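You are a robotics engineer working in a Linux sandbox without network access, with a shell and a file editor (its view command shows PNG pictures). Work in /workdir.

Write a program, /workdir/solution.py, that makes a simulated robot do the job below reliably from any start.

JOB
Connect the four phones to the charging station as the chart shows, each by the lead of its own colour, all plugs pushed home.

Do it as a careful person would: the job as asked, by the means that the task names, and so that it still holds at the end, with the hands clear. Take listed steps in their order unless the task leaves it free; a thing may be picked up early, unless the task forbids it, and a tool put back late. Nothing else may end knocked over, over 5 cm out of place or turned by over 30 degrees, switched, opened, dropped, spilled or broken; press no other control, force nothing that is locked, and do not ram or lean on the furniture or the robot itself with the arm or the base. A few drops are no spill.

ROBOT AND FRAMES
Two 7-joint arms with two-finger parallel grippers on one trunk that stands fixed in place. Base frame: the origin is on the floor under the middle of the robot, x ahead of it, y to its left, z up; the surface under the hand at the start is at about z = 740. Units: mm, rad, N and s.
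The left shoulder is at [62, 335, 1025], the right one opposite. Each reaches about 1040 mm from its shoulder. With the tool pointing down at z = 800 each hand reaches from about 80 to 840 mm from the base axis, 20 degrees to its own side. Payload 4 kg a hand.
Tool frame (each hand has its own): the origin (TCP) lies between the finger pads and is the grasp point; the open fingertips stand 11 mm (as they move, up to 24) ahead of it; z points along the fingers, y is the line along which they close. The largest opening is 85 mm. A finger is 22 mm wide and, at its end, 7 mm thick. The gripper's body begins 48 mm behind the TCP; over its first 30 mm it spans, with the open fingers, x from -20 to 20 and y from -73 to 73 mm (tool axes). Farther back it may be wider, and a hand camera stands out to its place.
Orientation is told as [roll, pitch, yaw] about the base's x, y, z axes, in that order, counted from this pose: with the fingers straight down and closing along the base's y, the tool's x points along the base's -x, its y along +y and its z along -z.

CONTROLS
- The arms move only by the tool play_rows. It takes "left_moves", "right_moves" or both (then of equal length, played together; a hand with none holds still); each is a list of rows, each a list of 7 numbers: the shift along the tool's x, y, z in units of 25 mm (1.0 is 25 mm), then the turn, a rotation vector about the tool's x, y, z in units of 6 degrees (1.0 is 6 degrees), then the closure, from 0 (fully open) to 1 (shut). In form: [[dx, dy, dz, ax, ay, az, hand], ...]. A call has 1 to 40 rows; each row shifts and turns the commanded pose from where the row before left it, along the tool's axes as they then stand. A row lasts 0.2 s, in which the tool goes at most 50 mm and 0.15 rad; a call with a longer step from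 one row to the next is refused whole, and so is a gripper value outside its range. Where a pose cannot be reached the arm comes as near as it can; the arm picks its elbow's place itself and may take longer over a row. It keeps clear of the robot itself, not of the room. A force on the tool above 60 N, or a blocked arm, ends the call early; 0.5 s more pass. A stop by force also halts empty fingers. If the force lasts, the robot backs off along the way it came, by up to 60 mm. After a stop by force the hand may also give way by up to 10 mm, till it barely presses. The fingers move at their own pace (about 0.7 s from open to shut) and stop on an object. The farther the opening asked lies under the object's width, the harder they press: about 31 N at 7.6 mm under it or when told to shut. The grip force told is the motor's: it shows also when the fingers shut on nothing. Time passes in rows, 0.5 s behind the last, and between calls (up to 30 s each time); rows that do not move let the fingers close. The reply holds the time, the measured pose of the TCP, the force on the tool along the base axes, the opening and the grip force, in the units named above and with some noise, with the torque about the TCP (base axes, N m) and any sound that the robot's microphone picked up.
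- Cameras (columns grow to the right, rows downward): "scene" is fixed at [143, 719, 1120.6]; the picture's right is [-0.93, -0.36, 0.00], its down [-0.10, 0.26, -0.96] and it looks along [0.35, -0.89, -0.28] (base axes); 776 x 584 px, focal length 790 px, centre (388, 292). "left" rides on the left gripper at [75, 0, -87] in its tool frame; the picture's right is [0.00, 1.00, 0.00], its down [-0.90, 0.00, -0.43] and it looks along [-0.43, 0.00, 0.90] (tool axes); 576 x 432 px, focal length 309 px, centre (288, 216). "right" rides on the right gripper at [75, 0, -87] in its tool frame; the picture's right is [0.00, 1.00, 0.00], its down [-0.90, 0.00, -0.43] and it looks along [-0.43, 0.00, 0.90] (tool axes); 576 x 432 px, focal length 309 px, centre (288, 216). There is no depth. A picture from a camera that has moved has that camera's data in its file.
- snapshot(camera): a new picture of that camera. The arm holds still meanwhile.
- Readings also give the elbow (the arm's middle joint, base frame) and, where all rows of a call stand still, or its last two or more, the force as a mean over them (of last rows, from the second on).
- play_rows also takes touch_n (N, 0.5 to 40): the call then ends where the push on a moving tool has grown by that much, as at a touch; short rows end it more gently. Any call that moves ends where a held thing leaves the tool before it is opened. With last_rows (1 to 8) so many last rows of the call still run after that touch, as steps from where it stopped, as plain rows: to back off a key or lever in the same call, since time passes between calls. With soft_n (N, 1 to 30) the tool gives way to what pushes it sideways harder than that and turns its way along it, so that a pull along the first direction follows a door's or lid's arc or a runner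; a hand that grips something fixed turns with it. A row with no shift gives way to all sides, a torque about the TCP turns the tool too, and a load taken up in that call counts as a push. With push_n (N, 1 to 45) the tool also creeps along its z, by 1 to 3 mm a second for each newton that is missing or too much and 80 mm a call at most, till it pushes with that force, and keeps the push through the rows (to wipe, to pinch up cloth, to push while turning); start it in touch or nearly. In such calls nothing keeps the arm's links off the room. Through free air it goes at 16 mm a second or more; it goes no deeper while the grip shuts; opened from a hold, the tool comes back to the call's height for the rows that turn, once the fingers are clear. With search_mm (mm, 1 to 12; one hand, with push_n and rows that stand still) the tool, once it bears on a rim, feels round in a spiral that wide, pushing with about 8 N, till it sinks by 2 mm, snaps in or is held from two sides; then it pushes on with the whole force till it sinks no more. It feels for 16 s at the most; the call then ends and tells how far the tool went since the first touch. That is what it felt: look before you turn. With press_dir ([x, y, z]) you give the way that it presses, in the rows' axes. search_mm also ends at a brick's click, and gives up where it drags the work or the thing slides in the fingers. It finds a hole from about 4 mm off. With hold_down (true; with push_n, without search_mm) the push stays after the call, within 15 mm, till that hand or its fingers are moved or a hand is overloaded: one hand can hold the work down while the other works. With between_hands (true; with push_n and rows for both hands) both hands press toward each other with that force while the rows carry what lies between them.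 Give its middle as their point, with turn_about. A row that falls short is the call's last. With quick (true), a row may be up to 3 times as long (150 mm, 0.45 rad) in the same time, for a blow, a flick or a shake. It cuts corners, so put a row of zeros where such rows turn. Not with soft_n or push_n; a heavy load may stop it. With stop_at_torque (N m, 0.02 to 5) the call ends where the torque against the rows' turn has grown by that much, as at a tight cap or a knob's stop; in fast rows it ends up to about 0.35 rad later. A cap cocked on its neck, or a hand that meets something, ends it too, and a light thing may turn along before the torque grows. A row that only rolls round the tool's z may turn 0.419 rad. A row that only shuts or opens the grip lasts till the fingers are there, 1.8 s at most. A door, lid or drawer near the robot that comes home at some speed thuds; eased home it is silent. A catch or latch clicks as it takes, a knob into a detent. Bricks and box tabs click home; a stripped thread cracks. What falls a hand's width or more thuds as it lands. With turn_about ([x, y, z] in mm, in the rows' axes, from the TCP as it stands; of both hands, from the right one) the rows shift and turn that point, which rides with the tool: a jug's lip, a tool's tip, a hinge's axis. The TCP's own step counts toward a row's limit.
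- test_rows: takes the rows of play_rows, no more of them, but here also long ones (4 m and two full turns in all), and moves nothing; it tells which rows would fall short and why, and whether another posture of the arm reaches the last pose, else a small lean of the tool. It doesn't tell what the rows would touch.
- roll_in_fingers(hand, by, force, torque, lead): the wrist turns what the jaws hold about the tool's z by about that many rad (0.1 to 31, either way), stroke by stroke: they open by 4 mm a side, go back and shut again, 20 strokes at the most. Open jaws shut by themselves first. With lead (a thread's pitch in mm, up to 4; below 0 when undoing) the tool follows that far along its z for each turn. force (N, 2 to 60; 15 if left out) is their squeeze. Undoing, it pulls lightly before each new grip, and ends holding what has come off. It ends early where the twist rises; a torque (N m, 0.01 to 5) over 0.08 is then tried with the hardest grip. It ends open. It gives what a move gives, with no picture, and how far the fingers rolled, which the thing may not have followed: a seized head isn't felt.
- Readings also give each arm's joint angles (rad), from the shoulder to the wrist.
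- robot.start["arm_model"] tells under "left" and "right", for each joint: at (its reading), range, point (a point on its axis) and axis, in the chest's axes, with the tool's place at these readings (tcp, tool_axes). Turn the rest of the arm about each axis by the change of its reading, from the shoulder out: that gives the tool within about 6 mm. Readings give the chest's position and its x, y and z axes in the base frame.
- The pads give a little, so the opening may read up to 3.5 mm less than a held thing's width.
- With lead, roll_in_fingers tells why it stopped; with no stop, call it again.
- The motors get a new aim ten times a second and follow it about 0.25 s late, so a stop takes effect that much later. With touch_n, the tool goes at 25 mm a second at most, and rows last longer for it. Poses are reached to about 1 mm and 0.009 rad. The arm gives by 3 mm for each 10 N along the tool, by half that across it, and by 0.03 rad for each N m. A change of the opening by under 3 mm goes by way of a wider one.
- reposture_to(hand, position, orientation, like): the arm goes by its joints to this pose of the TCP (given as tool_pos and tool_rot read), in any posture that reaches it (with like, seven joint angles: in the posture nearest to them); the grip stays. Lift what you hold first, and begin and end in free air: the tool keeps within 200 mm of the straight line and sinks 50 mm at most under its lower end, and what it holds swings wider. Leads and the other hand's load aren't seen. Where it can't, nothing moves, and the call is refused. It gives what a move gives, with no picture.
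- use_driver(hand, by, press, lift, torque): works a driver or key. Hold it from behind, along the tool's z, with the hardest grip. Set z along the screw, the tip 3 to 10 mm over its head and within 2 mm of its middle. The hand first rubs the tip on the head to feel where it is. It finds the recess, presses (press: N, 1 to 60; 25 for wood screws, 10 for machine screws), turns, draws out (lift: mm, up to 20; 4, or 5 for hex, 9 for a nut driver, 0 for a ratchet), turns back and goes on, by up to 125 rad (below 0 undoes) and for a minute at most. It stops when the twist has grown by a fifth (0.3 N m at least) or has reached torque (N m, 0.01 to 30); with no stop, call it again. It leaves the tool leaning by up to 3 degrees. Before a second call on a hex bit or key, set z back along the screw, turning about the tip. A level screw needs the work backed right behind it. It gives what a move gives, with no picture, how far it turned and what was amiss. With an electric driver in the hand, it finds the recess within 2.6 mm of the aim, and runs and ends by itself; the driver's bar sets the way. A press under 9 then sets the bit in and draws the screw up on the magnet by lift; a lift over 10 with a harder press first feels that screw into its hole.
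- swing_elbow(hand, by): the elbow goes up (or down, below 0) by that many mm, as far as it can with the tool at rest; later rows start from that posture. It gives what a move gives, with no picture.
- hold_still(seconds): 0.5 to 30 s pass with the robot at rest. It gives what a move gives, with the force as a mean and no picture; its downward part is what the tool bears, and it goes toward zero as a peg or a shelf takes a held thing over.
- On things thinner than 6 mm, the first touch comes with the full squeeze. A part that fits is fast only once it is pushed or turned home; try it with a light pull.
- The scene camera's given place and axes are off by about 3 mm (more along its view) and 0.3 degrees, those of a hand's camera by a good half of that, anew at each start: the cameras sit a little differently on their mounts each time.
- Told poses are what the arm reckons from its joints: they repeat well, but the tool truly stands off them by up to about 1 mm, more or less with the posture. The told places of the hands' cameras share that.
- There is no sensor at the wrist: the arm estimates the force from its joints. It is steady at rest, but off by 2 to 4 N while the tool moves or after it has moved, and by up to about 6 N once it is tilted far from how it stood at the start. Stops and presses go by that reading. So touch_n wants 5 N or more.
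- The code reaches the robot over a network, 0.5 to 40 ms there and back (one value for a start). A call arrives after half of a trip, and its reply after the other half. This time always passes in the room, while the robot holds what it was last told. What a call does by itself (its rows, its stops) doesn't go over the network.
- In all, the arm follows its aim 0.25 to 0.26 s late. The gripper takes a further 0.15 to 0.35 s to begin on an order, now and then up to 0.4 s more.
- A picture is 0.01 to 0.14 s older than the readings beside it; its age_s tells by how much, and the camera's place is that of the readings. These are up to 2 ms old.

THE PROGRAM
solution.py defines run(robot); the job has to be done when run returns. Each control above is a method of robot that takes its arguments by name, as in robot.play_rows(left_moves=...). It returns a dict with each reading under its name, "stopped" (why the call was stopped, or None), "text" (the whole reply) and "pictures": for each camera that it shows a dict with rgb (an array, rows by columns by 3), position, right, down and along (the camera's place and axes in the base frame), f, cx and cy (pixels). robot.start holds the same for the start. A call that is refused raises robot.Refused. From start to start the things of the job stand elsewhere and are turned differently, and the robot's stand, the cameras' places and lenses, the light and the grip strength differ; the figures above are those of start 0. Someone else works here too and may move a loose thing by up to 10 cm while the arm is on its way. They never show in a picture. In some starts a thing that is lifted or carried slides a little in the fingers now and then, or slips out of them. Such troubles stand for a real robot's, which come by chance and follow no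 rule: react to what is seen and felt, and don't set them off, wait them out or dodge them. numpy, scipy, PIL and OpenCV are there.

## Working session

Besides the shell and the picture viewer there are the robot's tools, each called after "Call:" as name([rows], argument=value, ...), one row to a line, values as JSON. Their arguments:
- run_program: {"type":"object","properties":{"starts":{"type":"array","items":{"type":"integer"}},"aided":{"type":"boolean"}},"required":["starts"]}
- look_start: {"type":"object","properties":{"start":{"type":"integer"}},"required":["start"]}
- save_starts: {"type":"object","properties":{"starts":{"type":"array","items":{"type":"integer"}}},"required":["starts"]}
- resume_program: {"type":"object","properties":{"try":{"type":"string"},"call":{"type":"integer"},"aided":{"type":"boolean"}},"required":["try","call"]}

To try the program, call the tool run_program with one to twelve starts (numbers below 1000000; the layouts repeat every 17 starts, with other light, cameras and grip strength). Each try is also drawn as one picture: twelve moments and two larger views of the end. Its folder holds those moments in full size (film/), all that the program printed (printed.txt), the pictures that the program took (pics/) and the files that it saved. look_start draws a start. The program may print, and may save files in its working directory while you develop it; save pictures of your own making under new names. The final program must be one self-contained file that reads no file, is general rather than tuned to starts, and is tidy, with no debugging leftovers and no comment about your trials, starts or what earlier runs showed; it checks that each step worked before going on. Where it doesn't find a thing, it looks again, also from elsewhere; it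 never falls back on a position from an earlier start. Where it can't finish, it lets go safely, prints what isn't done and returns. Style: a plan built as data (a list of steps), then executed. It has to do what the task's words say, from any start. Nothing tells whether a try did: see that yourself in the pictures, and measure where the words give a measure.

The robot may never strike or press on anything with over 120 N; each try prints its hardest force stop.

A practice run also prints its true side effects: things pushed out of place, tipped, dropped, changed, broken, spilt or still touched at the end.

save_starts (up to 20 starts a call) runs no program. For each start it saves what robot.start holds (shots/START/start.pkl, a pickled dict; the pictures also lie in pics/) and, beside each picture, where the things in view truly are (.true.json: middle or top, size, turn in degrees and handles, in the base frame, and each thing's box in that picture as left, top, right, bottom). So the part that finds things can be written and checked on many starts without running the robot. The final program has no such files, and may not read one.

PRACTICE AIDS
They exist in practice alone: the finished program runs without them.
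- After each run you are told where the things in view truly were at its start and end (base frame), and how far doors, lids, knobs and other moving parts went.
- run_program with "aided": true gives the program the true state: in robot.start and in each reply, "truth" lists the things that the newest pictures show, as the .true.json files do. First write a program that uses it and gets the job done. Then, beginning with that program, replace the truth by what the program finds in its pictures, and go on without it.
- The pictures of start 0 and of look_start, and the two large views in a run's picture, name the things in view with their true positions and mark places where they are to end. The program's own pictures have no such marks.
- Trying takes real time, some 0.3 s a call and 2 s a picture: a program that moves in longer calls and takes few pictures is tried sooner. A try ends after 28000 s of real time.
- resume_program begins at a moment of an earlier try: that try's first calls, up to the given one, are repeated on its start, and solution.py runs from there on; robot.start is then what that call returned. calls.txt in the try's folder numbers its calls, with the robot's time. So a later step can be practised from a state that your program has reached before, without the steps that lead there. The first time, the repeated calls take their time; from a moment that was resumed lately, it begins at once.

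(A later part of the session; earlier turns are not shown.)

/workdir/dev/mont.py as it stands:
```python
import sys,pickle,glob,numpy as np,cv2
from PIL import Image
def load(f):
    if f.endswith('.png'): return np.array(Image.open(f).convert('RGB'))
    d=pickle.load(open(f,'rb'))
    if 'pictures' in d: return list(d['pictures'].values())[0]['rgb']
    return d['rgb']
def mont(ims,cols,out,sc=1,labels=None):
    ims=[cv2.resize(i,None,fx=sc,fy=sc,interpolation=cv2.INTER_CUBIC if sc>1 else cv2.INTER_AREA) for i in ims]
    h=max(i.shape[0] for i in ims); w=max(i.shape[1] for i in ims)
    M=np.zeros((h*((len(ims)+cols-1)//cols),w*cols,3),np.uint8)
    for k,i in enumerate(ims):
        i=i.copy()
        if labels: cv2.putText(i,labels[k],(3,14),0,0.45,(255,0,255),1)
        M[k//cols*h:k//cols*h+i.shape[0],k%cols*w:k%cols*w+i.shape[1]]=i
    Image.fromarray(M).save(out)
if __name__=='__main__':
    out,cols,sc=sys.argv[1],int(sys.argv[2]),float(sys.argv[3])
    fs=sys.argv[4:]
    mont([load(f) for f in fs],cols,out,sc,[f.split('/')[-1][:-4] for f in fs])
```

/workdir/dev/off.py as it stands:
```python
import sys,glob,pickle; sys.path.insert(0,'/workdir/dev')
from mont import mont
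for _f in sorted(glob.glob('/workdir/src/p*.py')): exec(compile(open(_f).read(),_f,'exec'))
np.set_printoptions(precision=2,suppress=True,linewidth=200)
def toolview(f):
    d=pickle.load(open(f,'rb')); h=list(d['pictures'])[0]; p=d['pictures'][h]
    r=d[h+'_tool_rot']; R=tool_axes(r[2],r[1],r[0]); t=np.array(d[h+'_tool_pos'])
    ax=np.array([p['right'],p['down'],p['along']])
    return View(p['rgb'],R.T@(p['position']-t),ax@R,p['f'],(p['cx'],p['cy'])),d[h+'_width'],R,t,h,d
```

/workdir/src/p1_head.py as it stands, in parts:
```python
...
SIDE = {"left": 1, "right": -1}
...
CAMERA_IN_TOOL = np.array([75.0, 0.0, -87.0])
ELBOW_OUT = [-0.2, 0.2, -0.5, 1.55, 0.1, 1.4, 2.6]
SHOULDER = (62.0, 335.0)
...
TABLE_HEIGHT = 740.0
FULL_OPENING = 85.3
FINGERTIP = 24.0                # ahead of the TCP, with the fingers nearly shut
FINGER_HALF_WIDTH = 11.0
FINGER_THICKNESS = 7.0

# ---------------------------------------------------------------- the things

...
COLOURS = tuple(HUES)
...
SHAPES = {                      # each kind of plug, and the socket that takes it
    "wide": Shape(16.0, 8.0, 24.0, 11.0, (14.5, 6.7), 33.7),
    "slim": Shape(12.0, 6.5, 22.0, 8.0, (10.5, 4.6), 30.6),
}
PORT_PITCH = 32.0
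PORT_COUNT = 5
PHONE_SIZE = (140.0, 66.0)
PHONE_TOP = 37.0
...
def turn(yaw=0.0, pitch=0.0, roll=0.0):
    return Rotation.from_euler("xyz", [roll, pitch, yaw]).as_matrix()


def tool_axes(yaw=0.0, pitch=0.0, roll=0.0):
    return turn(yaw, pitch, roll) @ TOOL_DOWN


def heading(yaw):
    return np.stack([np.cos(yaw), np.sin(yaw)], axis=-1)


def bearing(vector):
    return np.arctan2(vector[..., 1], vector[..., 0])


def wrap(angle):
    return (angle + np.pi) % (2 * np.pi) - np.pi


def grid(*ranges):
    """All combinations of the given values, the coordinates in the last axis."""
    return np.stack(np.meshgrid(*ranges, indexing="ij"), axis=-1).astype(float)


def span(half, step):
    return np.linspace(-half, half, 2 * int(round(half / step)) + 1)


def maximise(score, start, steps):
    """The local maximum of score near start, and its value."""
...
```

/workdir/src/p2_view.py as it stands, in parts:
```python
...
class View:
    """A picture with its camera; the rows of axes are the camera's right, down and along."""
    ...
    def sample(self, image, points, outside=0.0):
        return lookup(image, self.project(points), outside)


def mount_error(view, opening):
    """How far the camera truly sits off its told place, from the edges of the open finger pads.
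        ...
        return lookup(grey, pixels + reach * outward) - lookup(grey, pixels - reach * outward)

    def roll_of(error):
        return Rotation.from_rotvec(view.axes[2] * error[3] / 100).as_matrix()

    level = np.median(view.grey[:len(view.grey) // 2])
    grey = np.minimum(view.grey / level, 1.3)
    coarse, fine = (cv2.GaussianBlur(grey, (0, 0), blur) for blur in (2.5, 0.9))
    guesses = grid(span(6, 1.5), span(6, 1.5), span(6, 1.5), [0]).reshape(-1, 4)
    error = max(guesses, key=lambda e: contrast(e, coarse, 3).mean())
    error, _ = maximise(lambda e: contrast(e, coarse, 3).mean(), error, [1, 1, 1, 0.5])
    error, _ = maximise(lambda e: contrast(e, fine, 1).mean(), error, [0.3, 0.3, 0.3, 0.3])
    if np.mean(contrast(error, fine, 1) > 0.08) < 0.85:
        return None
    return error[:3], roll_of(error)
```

```bash
cd /workdir; python3 - <<'EOF'
s=open('src/p1_head.py').read()
s=s.replace("FINGER_THICKNESS = 7.0\n","FINGER_THICKNESS = 7.0\nPAD_END, PAD_FAR, PAD_NEAR = 11.0, -11.0, 9.0   # edges of an open pad that its camera sees\n")
open('src/p1_head.py','w').write(s)
s=open('src/p2_view.py').read()
s=s.replace("grid(span(6, 1.5), span(6, 1.5), span(6, 1.5), [0])","grid(span(6, 1.5), span(6, 1.5), span(9, 1.5), [0])")
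open('src/p2_view.py','w').write(s)
EOF
cat > src/p3_arm.py <<'EOF'
# ---------------------------------------------------------------- the arms

def pose_of(place, yaw=0.0, pitch=0.0, roll=0.0, point=(0.0, 0.0, 0.0)):
    """The pose (x, y, z, yaw, pitch, roll) that brings a point of the tool to a place."""
    return np.r_[np.asarray(place, float) - tool_axes(yaw, pitch, roll) @ point, yaw, pitch, roll]


def camera_at(place, yaw=0.0, pitch=0.0):
    return pose_of(place, yaw, pitch, point=CAMERA_IN_TOOL)


def fingertips_at(spot, height, yaw=0.0):
    return pose_of([spot[0], spot[1], height + FINGERTIP], yaw)


def shifted(pose, x=0.0, y=0.0, z=0.0):
    return pose + [x, y, z, 0, 0, 0]


class Arm:
    """One arm with its camera. It keeps count of the commanded pose, which no reading tells."""

    def __init__(self, robot, side):
        self.robot, self.side, self.sign = robot, side, SIDE[side]
        self.reading = robot.start
        self.origin, self.frame = np.array([0.0, 0.0, TABLE_HEIGHT]), np.eye(3)
        self.camera_shift, self.camera_turn, self.mat = np.zeros(3), np.eye(3), None
        self.opening = self.width
        self.aim = np.zeros(6)
        self.aim = self.pose

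    def set_frame(self, origin, yaw):
        """Count poses from a new frame, itself given in the present one."""
        self.aim[:3] = (self.aim[:3] - origin) @ turn(yaw)
        self.aim[3] -= yaw
        self.origin, self.frame = self.origin + self.frame @ origin, self.frame @ turn(yaw)

    @property
    def pose(self):
        roll, pitch, yaw = self.reading[f"{self.side}_tool_rot"]
        yaw = self.aim[3] + wrap(yaw - bearing(self.frame[:, 0]) - self.aim[3])
        place = (self.reading[f"{self.side}_tool_pos"] - self.origin) @ self.frame
        return np.r_[place, yaw, pitch, roll]

    @property
    def width(self):
        return self.reading[f"{self.side}_width"]

    def place_of(self, point):
        """Where a point that rides with the tool is now."""
        pose = self.pose
        return pose[:3] + tool_axes(*pose[3:]) @ point

    def stretch(self, spot):
        """The level distance from the shoulder to a spot."""
        in_base = self.origin[:2] + self.frame[:2, :2] @ spot[:2]
        return np.hypot(in_base[0] - SHOULDER[0], in_base[1] - self.sign * SHOULDER[1])

    def rows_through(self, poses, step):
        rows, last = [], self.aim
        closure = float(np.clip(1 - self.opening / FULL_OPENING, 0, 1))
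        for pose in poses:
            change = pose - last
            count = max(np.linalg.norm(change[:3]) / step, np.abs(change[3:]).sum() / 0.14)
            for here in np.linspace(last, pose, int(count) + 2)[1:]:
                axes = tool_axes(*last[3:])
                spin = Rotation.from_matrix(axes.T @ tool_axes(*here[3:])).as_rotvec(degrees=True)
                rows.append([*((here - last)[:3] @ axes / 25).tolist(), *(spin / 6).tolist(), closure])
                last = here
        return rows

    def can_go(self, *poses):
        rows = self.rows_through(poses, 100.0)[:40]
        return "fall short" not in self.robot.test_rows(**{f"{self.side}_moves": rows})["text"]

    def go(self, *poses, opening=None, step=45.0, pressing=False):
        """Move through the poses; True if nothing stopped the arm or held it back."""
        self.opening = self.opening if opening is None else opening
        rows = self.rows_through(poses, step)
        for first in range(0, len(rows), 40):
            self.reading = self.robot.play_rows(**{f"{self.side}_moves": rows[first:first + 40]})
            if self.reading["stopped"] or "out of reach" in self.reading["text"]:
                self.aim[3] = (self.aim[3] + poses[-1][3]) / 2
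                self.aim = self.pose
                return False
        self.aim = poses[-1].copy()
        if pressing:
            return True
        error = (self.pose - self.aim)[:3]
        arrived = np.linalg.norm(error) < 4.0
        self.aim[:3] += error * (0.0 if arrived else 1.0)
        return arrived

    def grip(self, opening):
        self.go(self.aim, opening=opening, pressing=True)

    def take_posture(self, place):
        """Go to a place in the base frame with the elbow outward, where the wrist has most room."""
        self.reading = self.robot.reposture_to(hand=self.side, position=list(place),
                                               orientation=[0.0, 0.0, 0.0], like=ELBOW_OUT)
        self.aim = pose_of((place - self.origin) @ self.frame, -bearing(self.frame[:, 0]))

    def look(self, in_tool_axes=False):
        picture = self.robot.snapshot(camera=self.side)["pictures"][self.side]
        pose = self.pose
        tool = tool_axes(*pose[3:])
        position = ((picture["position"] - self.origin) @ self.frame - pose[:3]) @ tool
        axes = np.array([picture[name] for name in ("right", "down", "along")]) @ self.frame @ tool
        position, axes = position + self.camera_shift, axes @ self.camera_turn.T
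        if not in_tool_axes:
            position, axes = pose[:3] + tool @ position, axes @ tool.T
        return View(picture["rgb"], position, axes, picture["f"], (picture["cx"], picture["cy"]), self.mat)

    def look_from(self, place, yaw=0.0, pitch=0.0):
        self.go(camera_at(place, yaw, pitch), opening=FULL_OPENING)
        return self.look()


EOF
cat > src/p4_bench.py <<'EOF'
# ---------------------------------------------------------------- station, phones and chart

def outline(length, width, count):
    """Points along the sides of a centred rectangle, and their outward normals."""
    points, normals = [], []
    for s in (1, -1):
        for t in np.linspace(-0.38, 0.38, count):
            points += [(t * length, s * width / 2), (s * length / 2, t * width)]
            normals += [(0, s), (s, 0)]
    return np.array(points), np.array(normals, float)


def level(points, z):
    return np.concatenate([points, np.full(points.shape[:-1] + (1,), z)], axis=-1)


def find_phone(view, colour):
    """The socket's spot and the yaw of the phone whose case is a ring of this colour, or None."""
    ring, normals = outline(PHONE_SIZE[0] - 3, PHONE_SIZE[1] - 3, 14)
    own = np.clip(view.strength[COLOURS.index(colour)] * 1.6, 0, 1)
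    dark = (view.grey < 0.7 * view.mat.mean()).astype(np.float32)
    spots = view.position[:2] + grid(np.arange(-150, 550, 2), span(500, 2))
    flat_own, flat_dark = (view.sample(image, level(spots, PHONE_TOP)) for image in (own, dark))
    flat_own = cv2.dilate(flat_own, np.ones((3, 3)))
    screen = cv2.blur(flat_dark, (15, 45))
    best, guess = 0.0, None
    for yaw in span(0.7, 0.05):
        kernel = np.zeros((81, 81), np.float32)
        cells = np.rint(ring @ turn(yaw)[:2, :2].T / 2 + 40).astype(int)
        kernel[cells[:, 0], cells[:, 1]] = 1 / len(ring)
        match = cv2.filter2D(flat_own, -1, kernel) * (0.7 + 0.3 * screen)
        if match.max() > best:
            best, guess = match.max(), np.r_[spots.reshape(-1, 2)[match.argmax()], yaw]
    if best < 0.55:
        return None
    smooth = cv2.GaussianBlur(own, (0, 0), 1.0)

    def inner_edge(pose):
        case, glass = ((ring + inset * normals) @ turn(pose[2])[:2, :2].T + pose[:2] for inset in (-0.5, -4.5))
        return np.mean(view.sample(smooth, level(case, PHONE_TOP)) - view.sample(smooth, level(glass, PHONE_TOP)))

    pose, _ = maximise(inner_edge, guess, [2, 2, 0.03])
    return pose[:2] - heading(pose[2]) * PHONE_SIZE[0] / 2, pose[2]


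def rim_score(view, kind, centres, yaw=0.0):
    """How well a thin light rim of an empty socket shows round each of the centres."""
    points, normals = outline(*SHAPES[kind].rim, 7)
    pale = np.log(view.rgb.min(axis=2) + 20)
    inner, rim, outer = (
        view.sample(pale, centres[..., None, :] + (points + reach * normals) @ turn(yaw)[:, 1:].T)
        for reach in (-1.3, 0.0, 1.3))
    return np.tanh(2 * np.minimum(rim - inner, 2 * (rim - outer))).mean(axis=-1)


def port_offsets():
    """The ports' places along the station's front, from the left."""
    return PORT_PITCH * ((PORT_COUNT - 1) / 2 - np.arange(PORT_COUNT))


def find_station(views):
    """The origin and yaw of the station's frame from two views of its ports, or None."""
    ports = grid([0], port_offsets(), [SHAPES["wide"].socket_z]).reshape(-1, 3)

    def score(origins, yaw=0.0):
        centres = origins[..., None, :] + ports @ turn(yaw).T
        return np.array([rim_score(view, "wide", centres, yaw) for view in views])

    origins = grid(span(8, 1), span(6, 1), span(6, 1)).reshape(-1, 3)
    guess = origins[score(origins).mean(axis=2).min(axis=0).argmax()]
    pose, _ = maximise(lambda p: score(p[:3], p[3]).mean(), np.r_[guess, 0], [0.5, 0.5, 0.5, 0.01])
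    return (pose[:3], pose[3]) if score(pose[:3], pose[3]).mean(axis=0).min() > 0.15 else None


def glyph(image):
    """The last light character in a dark image, at a set size, or None."""
    image = (image - image.min()) / (np.percentile(image, 98) - image.min() + 1e-6)
    light = image > 0.55
    runs, count = ndimage.label(light.sum(axis=0) > 1)
    if not count:
        return None
    columns = np.flatnonzero(runs == count)
    rows = np.flatnonzero(light[:, columns].any(axis=1))
    cut = image[rows[0]:rows[-1] + 1, columns[0]:columns[-1] + 1]
    cut = cv2.GaussianBlur(cv2.resize(cut, (16, 28)), (0, 0), 1.2)
    return (cut - cut.mean()) / (np.linalg.norm(cut - cut.mean()) + 1e-6)


def port_numerals(view):
    """The numeral over each of the station's ports."""
    patch = grid([0], -span(9, 0.25), SHAPES["wide"].socket_z + 16.3 - span(8.8, 0.25))[0]
    return [glyph(view.sample(view.grey, patch + [0, offset, 0]).T) for offset in port_offsets()]


def chart_labels(view):
    """For each dark label on the chart: the colour of the line that leads to it, and its numeral."""
    grey, label = view.grey[::-1, ::-1].copy(), view.label[::-1, ::-1].astype(np.float32)
    dark = (grey < 0.5 * cv2.dilate(cv2.blur(grey, (3, 3)), np.ones((31, 31)))) & (label < 0)
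    dark = cv2.morphologyEx(ndimage.binary_fill_holes(dark).astype(np.uint8), cv2.MORPH_OPEN, np.ones((11, 11)))
    for contour in cv2.findContours(dark, cv2.RETR_EXTERNAL, cv2.CHAIN_APPROX_NONE)[0]:
        points = contour[:, 0].astype(np.float32)
        corners = points[[(points @ way).argmax() for way in ((-1, -1), (1, -1), (1, 1), (-1, 1))]]
        width, height = np.linalg.norm(corners[1] - corners[0]), np.linalg.norm(corners[2] - corners[1])
        if height < 14 or not 1.8 < width / height < 4.2 or cv2.contourArea(contour) < 0.85 * width * height:
            continue
        upright = cv2.getPerspectiveTransform(corners, np.float32([(60, 0), (260, 0), (260, 72), (60, 72)]))
        line = cv2.warpPerspective(label, upright, (260, 72), flags=cv2.INTER_NEAREST, borderValue=-1)[22:50, :50]
        shares = [np.mean(line == index) for index in range(len(COLOURS))]
        numeral = glyph(cv2.warpPerspective(grey, upright, (260, 72))[4:-4, 66:-6])
        if max(shares) > 0.1 and numeral is not None:
            yield COLOURS[int(np.argmax(shares))], numeral


def read_chart(view, numerals):
    """Colour -> index of the port, for the rows of the chart that can be read beyond doubt."""
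    chart = {}
    for colour, numeral in chart_labels(view):
        likeness = np.array([np.sum(numeral * other) for other in numerals])
        second, best = np.sort(likeness)[-2:]
        if best > 0.7 and best > second + 0.1:
            chart[colour] = int(likeness.argmax())
    return chart


EOF
cat > dev/hook.py <<'EOF'


# ======== development hook
import pickle as _pk, time as _time
np.set_printoptions(precision=2,suppress=True,linewidth=200)
_N=[0]; _LOG=open('log.txt','w'); _TR={}
def dbg(*a): print(*a,file=_LOG,flush=True)
_look0=Arm.look; _go0=Arm.go
def _look(self,in_tool_axes=False):
    import sys
    rb=self.robot
    class W:
        def snapshot(s,**k):
            s.L=rb.snapshot(**k); return s.L
    w=W(); self.robot=w
    try: v=_look0(self,in_tool_axes)
    finally: self.robot=rb
    f=sys._getframe(1)
    while f.f_code.co_name in ('look_from','<listcomp>','<genexpr>'): f=f.f_back
    _N[0]+=1; name='v%03d_%s_%s'%(_N[0],self.side[0],f.f_code.co_name)
    tr={}
    for t in w.L.get('truth') or []:
        if 'plug' in t['name'] or 'phone' in t['name']:
            tr[t['name']]=(((np.array(t['centre'])-self.origin)@self.frame).round(1).tolist(),t['yaw']+90,t['tilt'],t['foot_top_z'][0]-740,t['foot_top_z'][1]-740)
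    _TR.update(tr)
    _pk.dump(dict(rgb=v.rgb.astype(np.uint8),position=v.position,axes=v.axes,focal=v.focal,centre=v.centre+.5,mat=v.mat,pose=self.pose,width=self.width,origin=self.origin,frame=self.frame,truth=tr,side=self.side),open(name+'.pkl','wb'))
    dbg('  LOOK',name)
    return v
def _go(self,*poses,**k):
    ok=_go0(self,*poses,**k); r=self.reading
    dbg('    go %s t=%.1f'%(self.side[0],r['t']),poses[-1],'err',(self.pose-poses[-1])*[1,1,1,100,100,100],'F',r[self.side+'_force'],'w',self.width,r.get('heard',''),'' if ok else 'NOT OK '+r['text'].split('\n')[-1]+str(r[self.side+'_joint angles']))
    return ok
Arm.look=_look; Arm.go=_go
EOF
cat > dev/e7.py <<'EOF'
def run(robot):
    L,R=Arm(robot,'left'),Arm(robot,'right')
    for a in (L,R): a.take_posture([400.,a.sign*260.,1100.])
    R.go(pose_of([380,-430,320],-0.3))
    v=L.look_from([400,0,510])
    ph={c:find_phone(v,c) for c in COLOURS}; dbg(ph)
    P=np.array(sorted([p[0] for p in ph.values()],key=lambda p:p[1]))
    o=np.r_[P.mean(0),0]; yaw=bearing(P[-1]-P[0])-np.pi/2
    for a in (L,R): a.set_frame(o,yaw)
    for a in (L,R):
        a.go(camera_at([-240,a.sign*100,160]))
        v=a.look(True); a.camera_shift,a.camera_turn=mount_error(v,a.width); a.mat=v.mat
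        vs=[a.look_from([-90,0,170],pitch=-0.2),a.look_from([-140,0,110],pitch=-0.7)]
        st=find_station(vs); a.set_frame(*st)
        print(a.side,st[0],a.origin,np.degrees(bearing(a.frame[:,0])).round(2))
        num=port_numerals(a.look())
        a.look_from([-140,a.sign*168,110],pitch=-0.7); a.look_from([-90,a.sign*168,170],pitch=-0.2)
        if a is R: print(read_chart(a.look_from([-130,0,290],pitch=-0.9),num))
        for u,y in ((-70,0),(-210,0),(-210,210),(-70,210)): a.look_from([u,a.sign*y,250],pitch=0.25)
        a.go(pose_of([-150,a.sign*430,320],a.sign*0.3))
EOF
cat src/p[1-4]*.py dev/e7.py dev/hook.py > solution.py; python3 -m py_compile solution.py; cat >> dev/off.py <<'EOF'
def load(f):
    d=pickle.load(open(f,'rb')); v=View(d['rgb'],d['position'],d['axes'],d['focal'],d['centre'],d['mat']); v.d=d; return v
def vs(run,*ns): return [load(glob.glob(f'/workdir/runs/{run}/v{n:03d}_*.pkl')[0]) for n in ns]
EOF
cat > /tmp/a.py <<'EOF'
exec(open('/workdir/dev/off.py').read())
for s in (3,4,6,7,11,15):
    v,w,R,t,h,d=toolview(glob.glob(f'runs/008_start{s}/*high_left.pkl')[0]); v.position=t+R@v.position-[0,0,740]; v.axes=v.axes@R.T
    print(s,[find_phone(v,c) for c in COLOURS])
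    v=toolview(glob.glob(f'runs/008_start{s}/*chart1.pkl')[0])[0]; print([c for c,n in chart_labels(v)])
EOF
time python3 /tmp/a.py | sed 's/array//g; s/np.float64//g' | cut -c1-220
```

```text
3 [(([478.04, 144.28]), (-0.0010204574047960014)), (([477.81,  63.83]), (0.0026576231092926084)), (([ 479.16, -191.74]), (-0.0014880924876684797)), (([ 475.62, -269.15]), (-0.0043279373755068205))]
['blue', 'blue', 'blue', 'yellow', 'yellow', 'green', 'green', 'red', 'red']
4 [(([579.44, 241.16]), (-0.003387827784768357)), (([579.16, 161.08]), (-0.0034072213245162743)), (([578.29, -94.09]), (-0.0032912821929909656)), (([ 573.67, -171.81]), (-0.009079320553837016))]
['blue', 'blue', 'yellow', 'yellow', 'green', 'green', 'red', 'red']
6 [(([522.16, 293.86]), (-0.001125180961929177)), (([522.15, 213.44]), (-0.00045068668493437295)), (([521.99, -42.42]), (-0.00046276358803559996)), (([ 519.99, -120.5 ]), (-0.0035261785794150763))]
['blue', 'blue', 'yellow', 'yellow', 'green', 'green', 'red', 'red']
7 [(([575.78, 241.47]), (-0.0010145180601202864)), (([573.67, 161.21]), (0.0006130298228892009)), (([576.49, -95.13]), (0.00017073536356796413)), (([ 571.63, -173.18]), (-0.005227680896083086))]
['blue', 'blue', 'yellow', 'yellow', 'green', 'green', 'red', 'red']
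11 [(([476.3 ,  90.58]), (-0.00023818715755239312)), (([476.37,  10.75]), (-0.006771080417489271)), (([ 476.25, -244.91]), (0.0015075566594444398)), (([ 474.25, -321.83]), (-0.005750752072974267))]
['blue', 'blue', 'blue', 'yellow', 'yellow', 'green', 'green', 'red', 'red']
15 [(([476.82, 143.31]), (0.0020773981273269375)), (([476.78,  64.5 ]), (-0.00030636009006068394)), (([ 476.71, -188.35]), (-0.0002781398861306987)), (([ 474.86, -265.02]), (-0.0007610963488792871))]
['blue', 'blue', 'yellow', 'yellow', 'green', 'green', 'red', 'red']
real	0m8.517s
user	0m8.549s
sys	0m0.132s
```

```bash
cd /workdir && ls . src dev runs && cat src/p1_head.py src/p2_view.py
```

```text
.:
__pycache__
dev
pics
runs
shots
solution.py
src
start0
v

dev:
base0.py
base1.py
e1.py
e2.py
e3.py
e4.py
e5.py
e6.py
e7.py
geo.py
hook.py
mont.py
off.py

runs:
002_start0
003_start0
004_start0
005_start0
006_start0
007_start3
007_start6
007_start9
008_start11
008_start15
008_start3
008_start4
008_start6
008_start7

src:
p1_head.py
p2_view.py
p3_arm.py
p4_bench.py
"""Connect four phones to a charging station, each by the lead of its colour, as a chart shows.

The robot finds the station and the phones, reads the chart and then repeats: map the leads,
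plan an order of plug moves that does not tangle them, carry out the first step, check it.

Once the station is found, all poses are in its frame: the origin is on the table under the
middle of its front, x points into it, y to the left, z up. Units: mm, rad, N.
"""
import heapq
import itertools
from collections import Counter, namedtuple
from dataclasses import dataclass, field, replace

import cv2
import numpy as np
from scipy import ndimage, optimize
from scipy.spatial import cKDTree
from scipy.spatial.transform import Rotation

# ---------------------------------------------------------------- the robot

SIDE = {"left": 1, "right": -1}
TOOL_DOWN = np.diag([-1.0, 1.0, -1.0])
CAMERA_IN_TOOL = np.array([75.0, 0.0, -87.0])
ELBOW_OUT = [-0.2, 0.2, -0.5, 1.55, 0.1, 1.4, 2.6]
SHOULDER = (62.0, 335.0)
EASY_REACH = 690.0              # from the shoulder, with the tool pointing down
TABLE_HEIGHT = 740.0
FULL_OPENING = 85.3
FINGERTIP = 24.0                # ahead of the TCP, with the fingers nearly shut
FINGER_HALF_WIDTH = 11.0
FINGER_THICKNESS = 7.0
PAD_END, PAD_FAR, PAD_NEAR = 11.0, -11.0, 9.0   # edges of an open pad that its camera sees

# ---------------------------------------------------------------- the things

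HUES = {                        # chroma of each colour, seen against the grey-blue mat
    "red": (0.85, -0.40, -0.45),
    "green": (-0.36, 0.46, -0.10),
    "yellow": (0.54, 0.14, -0.68),
    "blue": (-0.45, -0.05, 0.50),
}
COLOURS = tuple(HUES)

Shape = namedtuple("Shape", "width height body metal rim socket_z")
SHAPES = {                      # each kind of plug, and the socket that takes it
    "wide": Shape(16.0, 8.0, 24.0, 11.0, (14.5, 6.7), 33.7),
    "slim": Shape(12.0, 6.5, 22.0, 8.0, (10.5, 4.6), 30.6),
}
PORT_PITCH = 32.0
PORT_COUNT = 5
PHONE_SIZE = (140.0, 66.0)
PHONE_TOP = 37.0
CABLE_LENGTH = 380.0
CABLE_RADIUS = 1.8


class Trouble(Exception):
    """A step did not work out."""


# ---------------------------------------------------------------- geometry

def turn(yaw=0.0, pitch=0.0, roll=0.0):
    return Rotation.from_euler("xyz", [roll, pitch, yaw]).as_matrix()


def tool_axes(yaw=0.0, pitch=0.0, roll=0.0):
    return turn(yaw, pitch, roll) @ TOOL_DOWN


def heading(yaw):
    return np.stack([np.cos(yaw), np.sin(yaw)], axis=-1)


def bearing(vector):
    return np.arctan2(vector[..., 1], vector[..., 0])


def wrap(angle):
    return (angle + np.pi) % (2 * np.pi) - np.pi


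def grid(*ranges):
    """All combinations of the given values, the coordinates in the last axis."""
    return np.stack(np.meshgrid(*ranges, indexing="ij"), axis=-1).astype(float)


def span(half, step):
    return np.linspace(-half, half, 2 * int(round(half / step)) + 1)


def maximise(score, start, steps):
    """The local maximum of score near start, and its value."""
    start = np.asarray(start, float)
    simplex = np.vstack([start, start + np.diag(steps)])
    best = optimize.minimize(lambda x: -score(x), start, method="Nelder-Mead",
                             options={"initial_simplex": simplex, "xatol": 2e-3, "fatol": 1e-4})
    return best.x, -best.fun


def lookup(image, pixels, outside=0.0):
    """Interpolated values of a one-channel image at (column, row) positions."""
    return ndimage.map_coordinates(image, [pixels[..., 1], pixels[..., 0]], order=1, cval=outside)


# ---------------------------------------------------------------- pictures

class View:
    """A picture with its camera; the rows of axes are the camera's right, down and along."""

    def __init__(self, rgb, position, axes, focal, centre, mat=None):
        self.rgb, self.position, self.axes = np.asarray(rgb, np.float32), position, axes
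        self.focal, self.centre = focal, np.asarray(centre) - 0.5
        self.grey = self.rgb.mean(axis=2)
        self.mat = np.median(self.rgb[:len(rgb) // 2], axis=(0, 1)) if mat is None else mat
        self.strength = self.colour_strength()
        self.label = np.where(self.strength.max(axis=0) > 0.45, self.strength.argmax(axis=0), -1)

    def colour_strength(self):
        """For each colour, an image that is about 1 where it shows and 0 elsewhere."""
        relative = cv2.GaussianBlur(self.rgb, (0, 0), 0.5) / self.mat
        mean = relative.mean(axis=2, keepdims=True)
        chroma = (relative - mean) / (mean + 0.15)
        hues = np.array(list(HUES.values()))
        sizes = np.linalg.norm(hues, axis=1)
        along = chroma @ hues.T / sizes
        fits = along > 0.87 * np.linalg.norm(chroma, axis=2, keepdims=True)
        return np.moveaxis(along / sizes * fits, 2, 0).astype(np.float32)

    def project(self, points):
        local = (points - self.position) @ self.axes.T
        return self.centre + self.focal * local[..., :2] / np.maximum(local[..., 2:], 1.0)

    def at_height(self, pixels, z):
        """Where the rays through these pixels meet the level z."""
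        rays = (pixels - self.centre) / self.focal @ self.axes[:2] + self.axes[2]
        return self.position + rays * ((z - self.position[2]) / rays[..., 2])[..., None]

    def sample(self, image, points, outside=0.0):
        return lookup(image, self.project(points), outside)


def mount_error(view, opening):
    """How far the camera truly sits off its told place, from the edges of the open finger pads.

    The view is in tool axes. Gives the shift and the turn, or None if the pads don't stand out.
    """
    half = opening / 2
    edges = [([(x, half, PAD_END) for x in np.linspace(-6, 8, 12)], (-1.0, -0.2)),
             ([(PAD_FAR, half, z) for z in np.linspace(-20, 4, 16)], (-0.9, 0.4)),
             ([(PAD_NEAR, half + y, PAD_END) for y in np.linspace(1, 6, 8)], (0.0, -1.0))]
    points = np.array([(x, s * y, z) for s in (1, -1) for line, _ in edges for x, y, z in line])
    outward = np.array([(s * u, v) for s in (1, -1) for line, (u, v) in edges for _ in line])

    def contrast(error, grey, reach):
        seen = (points - view.position - error[:3]) @ roll_of(error) + view.position
        pixels = view.project(seen)
        return lookup(grey, pixels + reach * outward) - lookup(grey, pixels - reach * outward)

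    def roll_of(error):
        return Rotation.from_rotvec(view.axes[2] * error[3] / 100).as_matrix()

    level = np.median(view.grey[:len(view.grey) // 2])
    grey = np.minimum(view.grey / level, 1.3)
    coarse, fine = (cv2.GaussianBlur(grey, (0, 0), blur) for blur in (2.5, 0.9))
    guesses = grid(span(6, 1.5), span(6, 1.5), span(9, 1.5), [0]).reshape(-1, 4)
    error = max(guesses, key=lambda e: contrast(e, coarse, 3).mean())
    error, _ = maximise(lambda e: contrast(e, coarse, 3).mean(), error, [1, 1, 1, 0.5])
    error, _ = maximise(lambda e: contrast(e, fine, 1).mean(), error, [0.3, 0.3, 0.3, 0.3])
    if np.mean(contrast(error, fine, 1) > 0.08) < 0.85:
        return None
    return error[:3], roll_of(error)
```

```bash
cd /workdir && cat src/p3_arm.py src/p4_bench.py
```

```text
# ---------------------------------------------------------------- the arms

def pose_of(place, yaw=0.0, pitch=0.0, roll=0.0, point=(0.0, 0.0, 0.0)):
    """The pose (x, y, z, yaw, pitch, roll) that brings a point of the tool to a place."""
    return np.r_[np.asarray(place, float) - tool_axes(yaw, pitch, roll) @ point, yaw, pitch, roll]


def camera_at(place, yaw=0.0, pitch=0.0):
    return pose_of(place, yaw, pitch, point=CAMERA_IN_TOOL)


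def fingertips_at(spot, height, yaw=0.0):
    return pose_of([spot[0], spot[1], height + FINGERTIP], yaw)


def shifted(pose, x=0.0, y=0.0, z=0.0):
    return pose + [x, y, z, 0, 0, 0]


class Arm:
    """One arm with its camera. It keeps count of the commanded pose, which no reading tells."""

    def __init__(self, robot, side):
        self.robot, self.side, self.sign = robot, side, SIDE[side]
        self.reading = robot.start
        self.origin, self.frame = np.array([0.0, 0.0, TABLE_HEIGHT]), np.eye(3)
        self.camera_shift, self.camera_turn, self.mat = np.zeros(3), np.eye(3), None
        self.opening = self.width
        self.aim = np.zeros(6)
        self.aim = self.pose

    def set_frame(self, origin, yaw):
        """Count poses from a new frame, itself given in the present one."""
        self.aim[:3] = (self.aim[:3] - origin) @ turn(yaw)
        self.aim[3] -= yaw
        self.origin, self.frame = self.origin + self.frame @ origin, self.frame @ turn(yaw)

    @property
    def pose(self):
        roll, pitch, yaw = self.reading[f"{self.side}_tool_rot"]
        yaw = self.aim[3] + wrap(yaw - bearing(self.frame[:, 0]) - self.aim[3])
        place = (self.reading[f"{self.side}_tool_pos"] - self.origin) @ self.frame
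        return np.r_[place, yaw, pitch, roll]

    @property
    def width(self):
        return self.reading[f"{self.side}_width"]

    def place_of(self, point):
        """Where a point that rides with the tool is now."""
        pose = self.pose
        return pose[:3] + tool_axes(*pose[3:]) @ point

    def stretch(self, spot):
        """The level distance from the shoulder to a spot."""
        in_base = self.origin[:2] + self.frame[:2, :2] @ spot[:2]
        return np.hypot(in_base[0] - SHOULDER[0], in_base[1] - self.sign * SHOULDER[1])

    def rows_through(self, poses, step):
        rows, last = [], self.aim
        closure = float(np.clip(1 - self.opening / FULL_OPENING, 0, 1))
        for pose in poses:
            change = pose - last
            count = max(np.linalg.norm(change[:3]) / step, np.abs(change[3:]).sum() / 0.14)
            for here in np.linspace(last, pose, int(count) + 2)[1:]:
                axes = tool_axes(*last[3:])
                spin = Rotation.from_matrix(axes.T @ tool_axes(*here[3:])).as_rotvec(degrees=True)
                rows.append([*((here - last)[:3] @ axes / 25).tolist(), *(spin / 6).tolist(), closure])
                last = here
        return rows

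    def can_go(self, *poses):
        rows = self.rows_through(poses, 100.0)[:40]
        return "fall short" not in self.robot.test_rows(**{f"{self.side}_moves": rows})["text"]

    def go(self, *poses, opening=None, step=45.0, pressing=False):
        """Move through the poses; True if nothing stopped the arm or held it back."""
        self.opening = self.opening if opening is None else opening
        rows = self.rows_through(poses, step)
        for first in range(0, len(rows), 40):
            self.reading = self.robot.play_rows(**{f"{self.side}_moves": rows[first:first + 40]})
            if self.reading["stopped"] or "out of reach" in self.reading["text"]:
                self.aim[3] = (self.aim[3] + poses[-1][3]) / 2
                self.aim = self.pose
                return False
        self.aim = poses[-1].copy()
        if pressing:
            return True
        error = (self.pose - self.aim)[:3]
        arrived = np.linalg.norm(error) < 4.0
        self.aim[:3] += error * (0.0 if arrived else 1.0)
        return arrived

    def grip(self, opening):
        self.go(self.aim, opening=opening, pressing=True)

    def take_posture(self, place):
        """Go to a place in the base frame with the elbow outward, where the wrist has most room."""
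        self.reading = self.robot.reposture_to(hand=self.side, position=list(place),
                                               orientation=[0.0, 0.0, 0.0], like=ELBOW_OUT)
        self.aim = pose_of((place - self.origin) @ self.frame, -bearing(self.frame[:, 0]))

    def look(self, in_tool_axes=False):
        picture = self.robot.snapshot(camera=self.side)["pictures"][self.side]
        pose = self.pose
        tool = tool_axes(*pose[3:])
        position = ((picture["position"] - self.origin) @ self.frame - pose[:3]) @ tool
        axes = np.array([picture[name] for name in ("right", "down", "along")]) @ self.frame @ tool
        position, axes = position + self.camera_shift, axes @ self.camera_turn.T
        if not in_tool_axes:
            position, axes = pose[:3] + tool @ position, axes @ tool.T
        return View(picture["rgb"], position, axes, picture["f"], (picture["cx"], picture["cy"]), self.mat)

    def look_from(self, place, yaw=0.0, pitch=0.0):
        self.go(camera_at(place, yaw, pitch), opening=FULL_OPENING)
        return self.look()


# ---------------------------------------------------------------- station, phones and chart

def outline(length, width, count):
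    """Points along the sides of a centred rectangle, and their outward normals."""
    points, normals = [], []
    for s in (1, -1):
        for t in np.linspace(-0.38, 0.38, count):
            points += [(t * length, s * width / 2), (s * length / 2, t * width)]
            normals += [(0, s), (s, 0)]
    return np.array(points), np.array(normals, float)


def level(points, z):
    return np.concatenate([points, np.full(points.shape[:-1] + (1,), z)], axis=-1)


def find_phone(view, colour):
    """The socket's spot and the yaw of the phone whose case is a ring of this colour, or None."""
    ring, normals = outline(PHONE_SIZE[0] - 3, PHONE_SIZE[1] - 3, 14)
    own = np.clip(view.strength[COLOURS.index(colour)] * 1.6, 0, 1)
    dark = (view.grey < 0.7 * view.mat.mean()).astype(np.float32)
    spots = view.position[:2] + grid(np.arange(-150, 550, 2), span(500, 2))
    flat_own, flat_dark = (view.sample(image, level(spots, PHONE_TOP)) for image in (own, dark))
    flat_own = cv2.dilate(flat_own, np.ones((3, 3)))
    screen = cv2.blur(flat_dark, (15, 45))
    best, guess = 0.0, None
    for yaw in span(0.7, 0.05):
        kernel = np.zeros((81, 81), np.float32)
        cells = np.rint(ring @ turn(yaw)[:2, :2].T / 2 + 40).astype(int)
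        kernel[cells[:, 0], cells[:, 1]] = 1 / len(ring)
        match = cv2.filter2D(flat_own, -1, kernel) * (0.7 + 0.3 * screen)
        if match.max() > best:
            best, guess = match.max(), np.r_[spots.reshape(-1, 2)[match.argmax()], yaw]
    if best < 0.55:
        return None
    smooth = cv2.GaussianBlur(own, (0, 0), 1.0)

    def inner_edge(pose):
        case, glass = ((ring + inset * normals) @ turn(pose[2])[:2, :2].T + pose[:2] for inset in (-0.5, -4.5))
        return np.mean(view.sample(smooth, level(case, PHONE_TOP)) - view.sample(smooth, level(glass, PHONE_TOP)))

    pose, _ = maximise(inner_edge, guess, [2, 2, 0.03])
    return pose[:2] - heading(pose[2]) * PHONE_SIZE[0] / 2, pose[2]


def rim_score(view, kind, centres, yaw=0.0):
    """How well a thin light rim of an empty socket shows round each of the centres."""
    points, normals = outline(*SHAPES[kind].rim, 7)
    pale = np.log(view.rgb.min(axis=2) + 20)
    inner, rim, outer = (
        view.sample(pale, centres[..., None, :] + (points + reach * normals) @ turn(yaw)[:, 1:].T)
        for reach in (-1.3, 0.0, 1.3))
    return np.tanh(2 * np.minimum(rim - inner, 2 * (rim - outer))).mean(axis=-1)


def port_offsets():
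    """The ports' places along the station's front, from the left."""
    return PORT_PITCH * ((PORT_COUNT - 1) / 2 - np.arange(PORT_COUNT))


def find_station(views):
    """The origin and yaw of the station's frame from two views of its ports, or None."""
    ports = grid([0], port_offsets(), [SHAPES["wide"].socket_z]).reshape(-1, 3)

    def score(origins, yaw=0.0):
        centres = origins[..., None, :] + ports @ turn(yaw).T
        return np.array([rim_score(view, "wide", centres, yaw) for view in views])

    origins = grid(span(8, 1), span(6, 1), span(6, 1)).reshape(-1, 3)
    guess = origins[score(origins).mean(axis=2).min(axis=0).argmax()]
    pose, _ = maximise(lambda p: score(p[:3], p[3]).mean(), np.r_[guess, 0], [0.5, 0.5, 0.5, 0.01])
    return (pose[:3], pose[3]) if score(pose[:3], pose[3]).mean(axis=0).min() > 0.15 else None


def glyph(image):
    """The last light character in a dark image, at a set size, or None."""
    image = (image - image.min()) / (np.percentile(image, 98) - image.min() + 1e-6)
    light = image > 0.55
    runs, count = ndimage.label(light.sum(axis=0) > 1)
    if not count:
        return None
    columns = np.flatnonzero(runs == count)
    rows = np.flatnonzero(light[:, columns].any(axis=1))
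    cut = image[rows[0]:rows[-1] + 1, columns[0]:columns[-1] + 1]
    cut = cv2.GaussianBlur(cv2.resize(cut, (16, 28)), (0, 0), 1.2)
    return (cut - cut.mean()) / (np.linalg.norm(cut - cut.mean()) + 1e-6)


def port_numerals(view):
    """The numeral over each of the station's ports."""
    patch = grid([0], -span(9, 0.25), SHAPES["wide"].socket_z + 16.3 - span(8.8, 0.25))[0]
    return [glyph(view.sample(view.grey, patch + [0, offset, 0]).T) for offset in port_offsets()]


def chart_labels(view):
    """For each dark label on the chart: the colour of the line that leads to it, and its numeral."""
    grey, label = view.grey[::-1, ::-1].copy(), view.label[::-1, ::-1].astype(np.float32)
    dark = (grey < 0.5 * cv2.dilate(cv2.blur(grey, (3, 3)), np.ones((31, 31)))) & (label < 0)
    dark = cv2.morphologyEx(ndimage.binary_fill_holes(dark).astype(np.uint8), cv2.MORPH_OPEN, np.ones((11, 11)))
    for contour in cv2.findContours(dark, cv2.RETR_EXTERNAL, cv2.CHAIN_APPROX_NONE)[0]:
        points = contour[:, 0].astype(np.float32)
        corners = points[[(points @ way).argmax() for way in ((-1, -1), (1, -1), (1, 1), (-1, 1))]]
        width, height = np.linalg.norm(corners[1] - corners[0]), np.linalg.norm(corners[2] - corners[1])
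        if height < 14 or not 1.8 < width / height < 4.2 or cv2.contourArea(contour) < 0.85 * width * height:
            continue
        upright = cv2.getPerspectiveTransform(corners, np.float32([(60, 0), (260, 0), (260, 72), (60, 72)]))
        line = cv2.warpPerspective(label, upright, (260, 72), flags=cv2.INTER_NEAREST, borderValue=-1)[22:50, :50]
        shares = [np.mean(line == index) for index in range(len(COLOURS))]
        numeral = glyph(cv2.warpPerspective(grey, upright, (260, 72))[4:-4, 66:-6])
        if max(shares) > 0.1 and numeral is not None:
            yield COLOURS[int(np.argmax(shares))], numeral


def read_chart(view, numerals):
    """Colour -> index of the port, for the rows of the chart that can be read beyond doubt."""
    chart = {}
    for colour, numeral in chart_labels(view):
        likeness = np.array([np.sum(numeral * other) for other in numerals])
        second, best = np.sort(likeness)[-2:]
        if best > 0.7 and best > second + 0.1:
            chart[colour] = int(likeness.argmax())
    return chart
```

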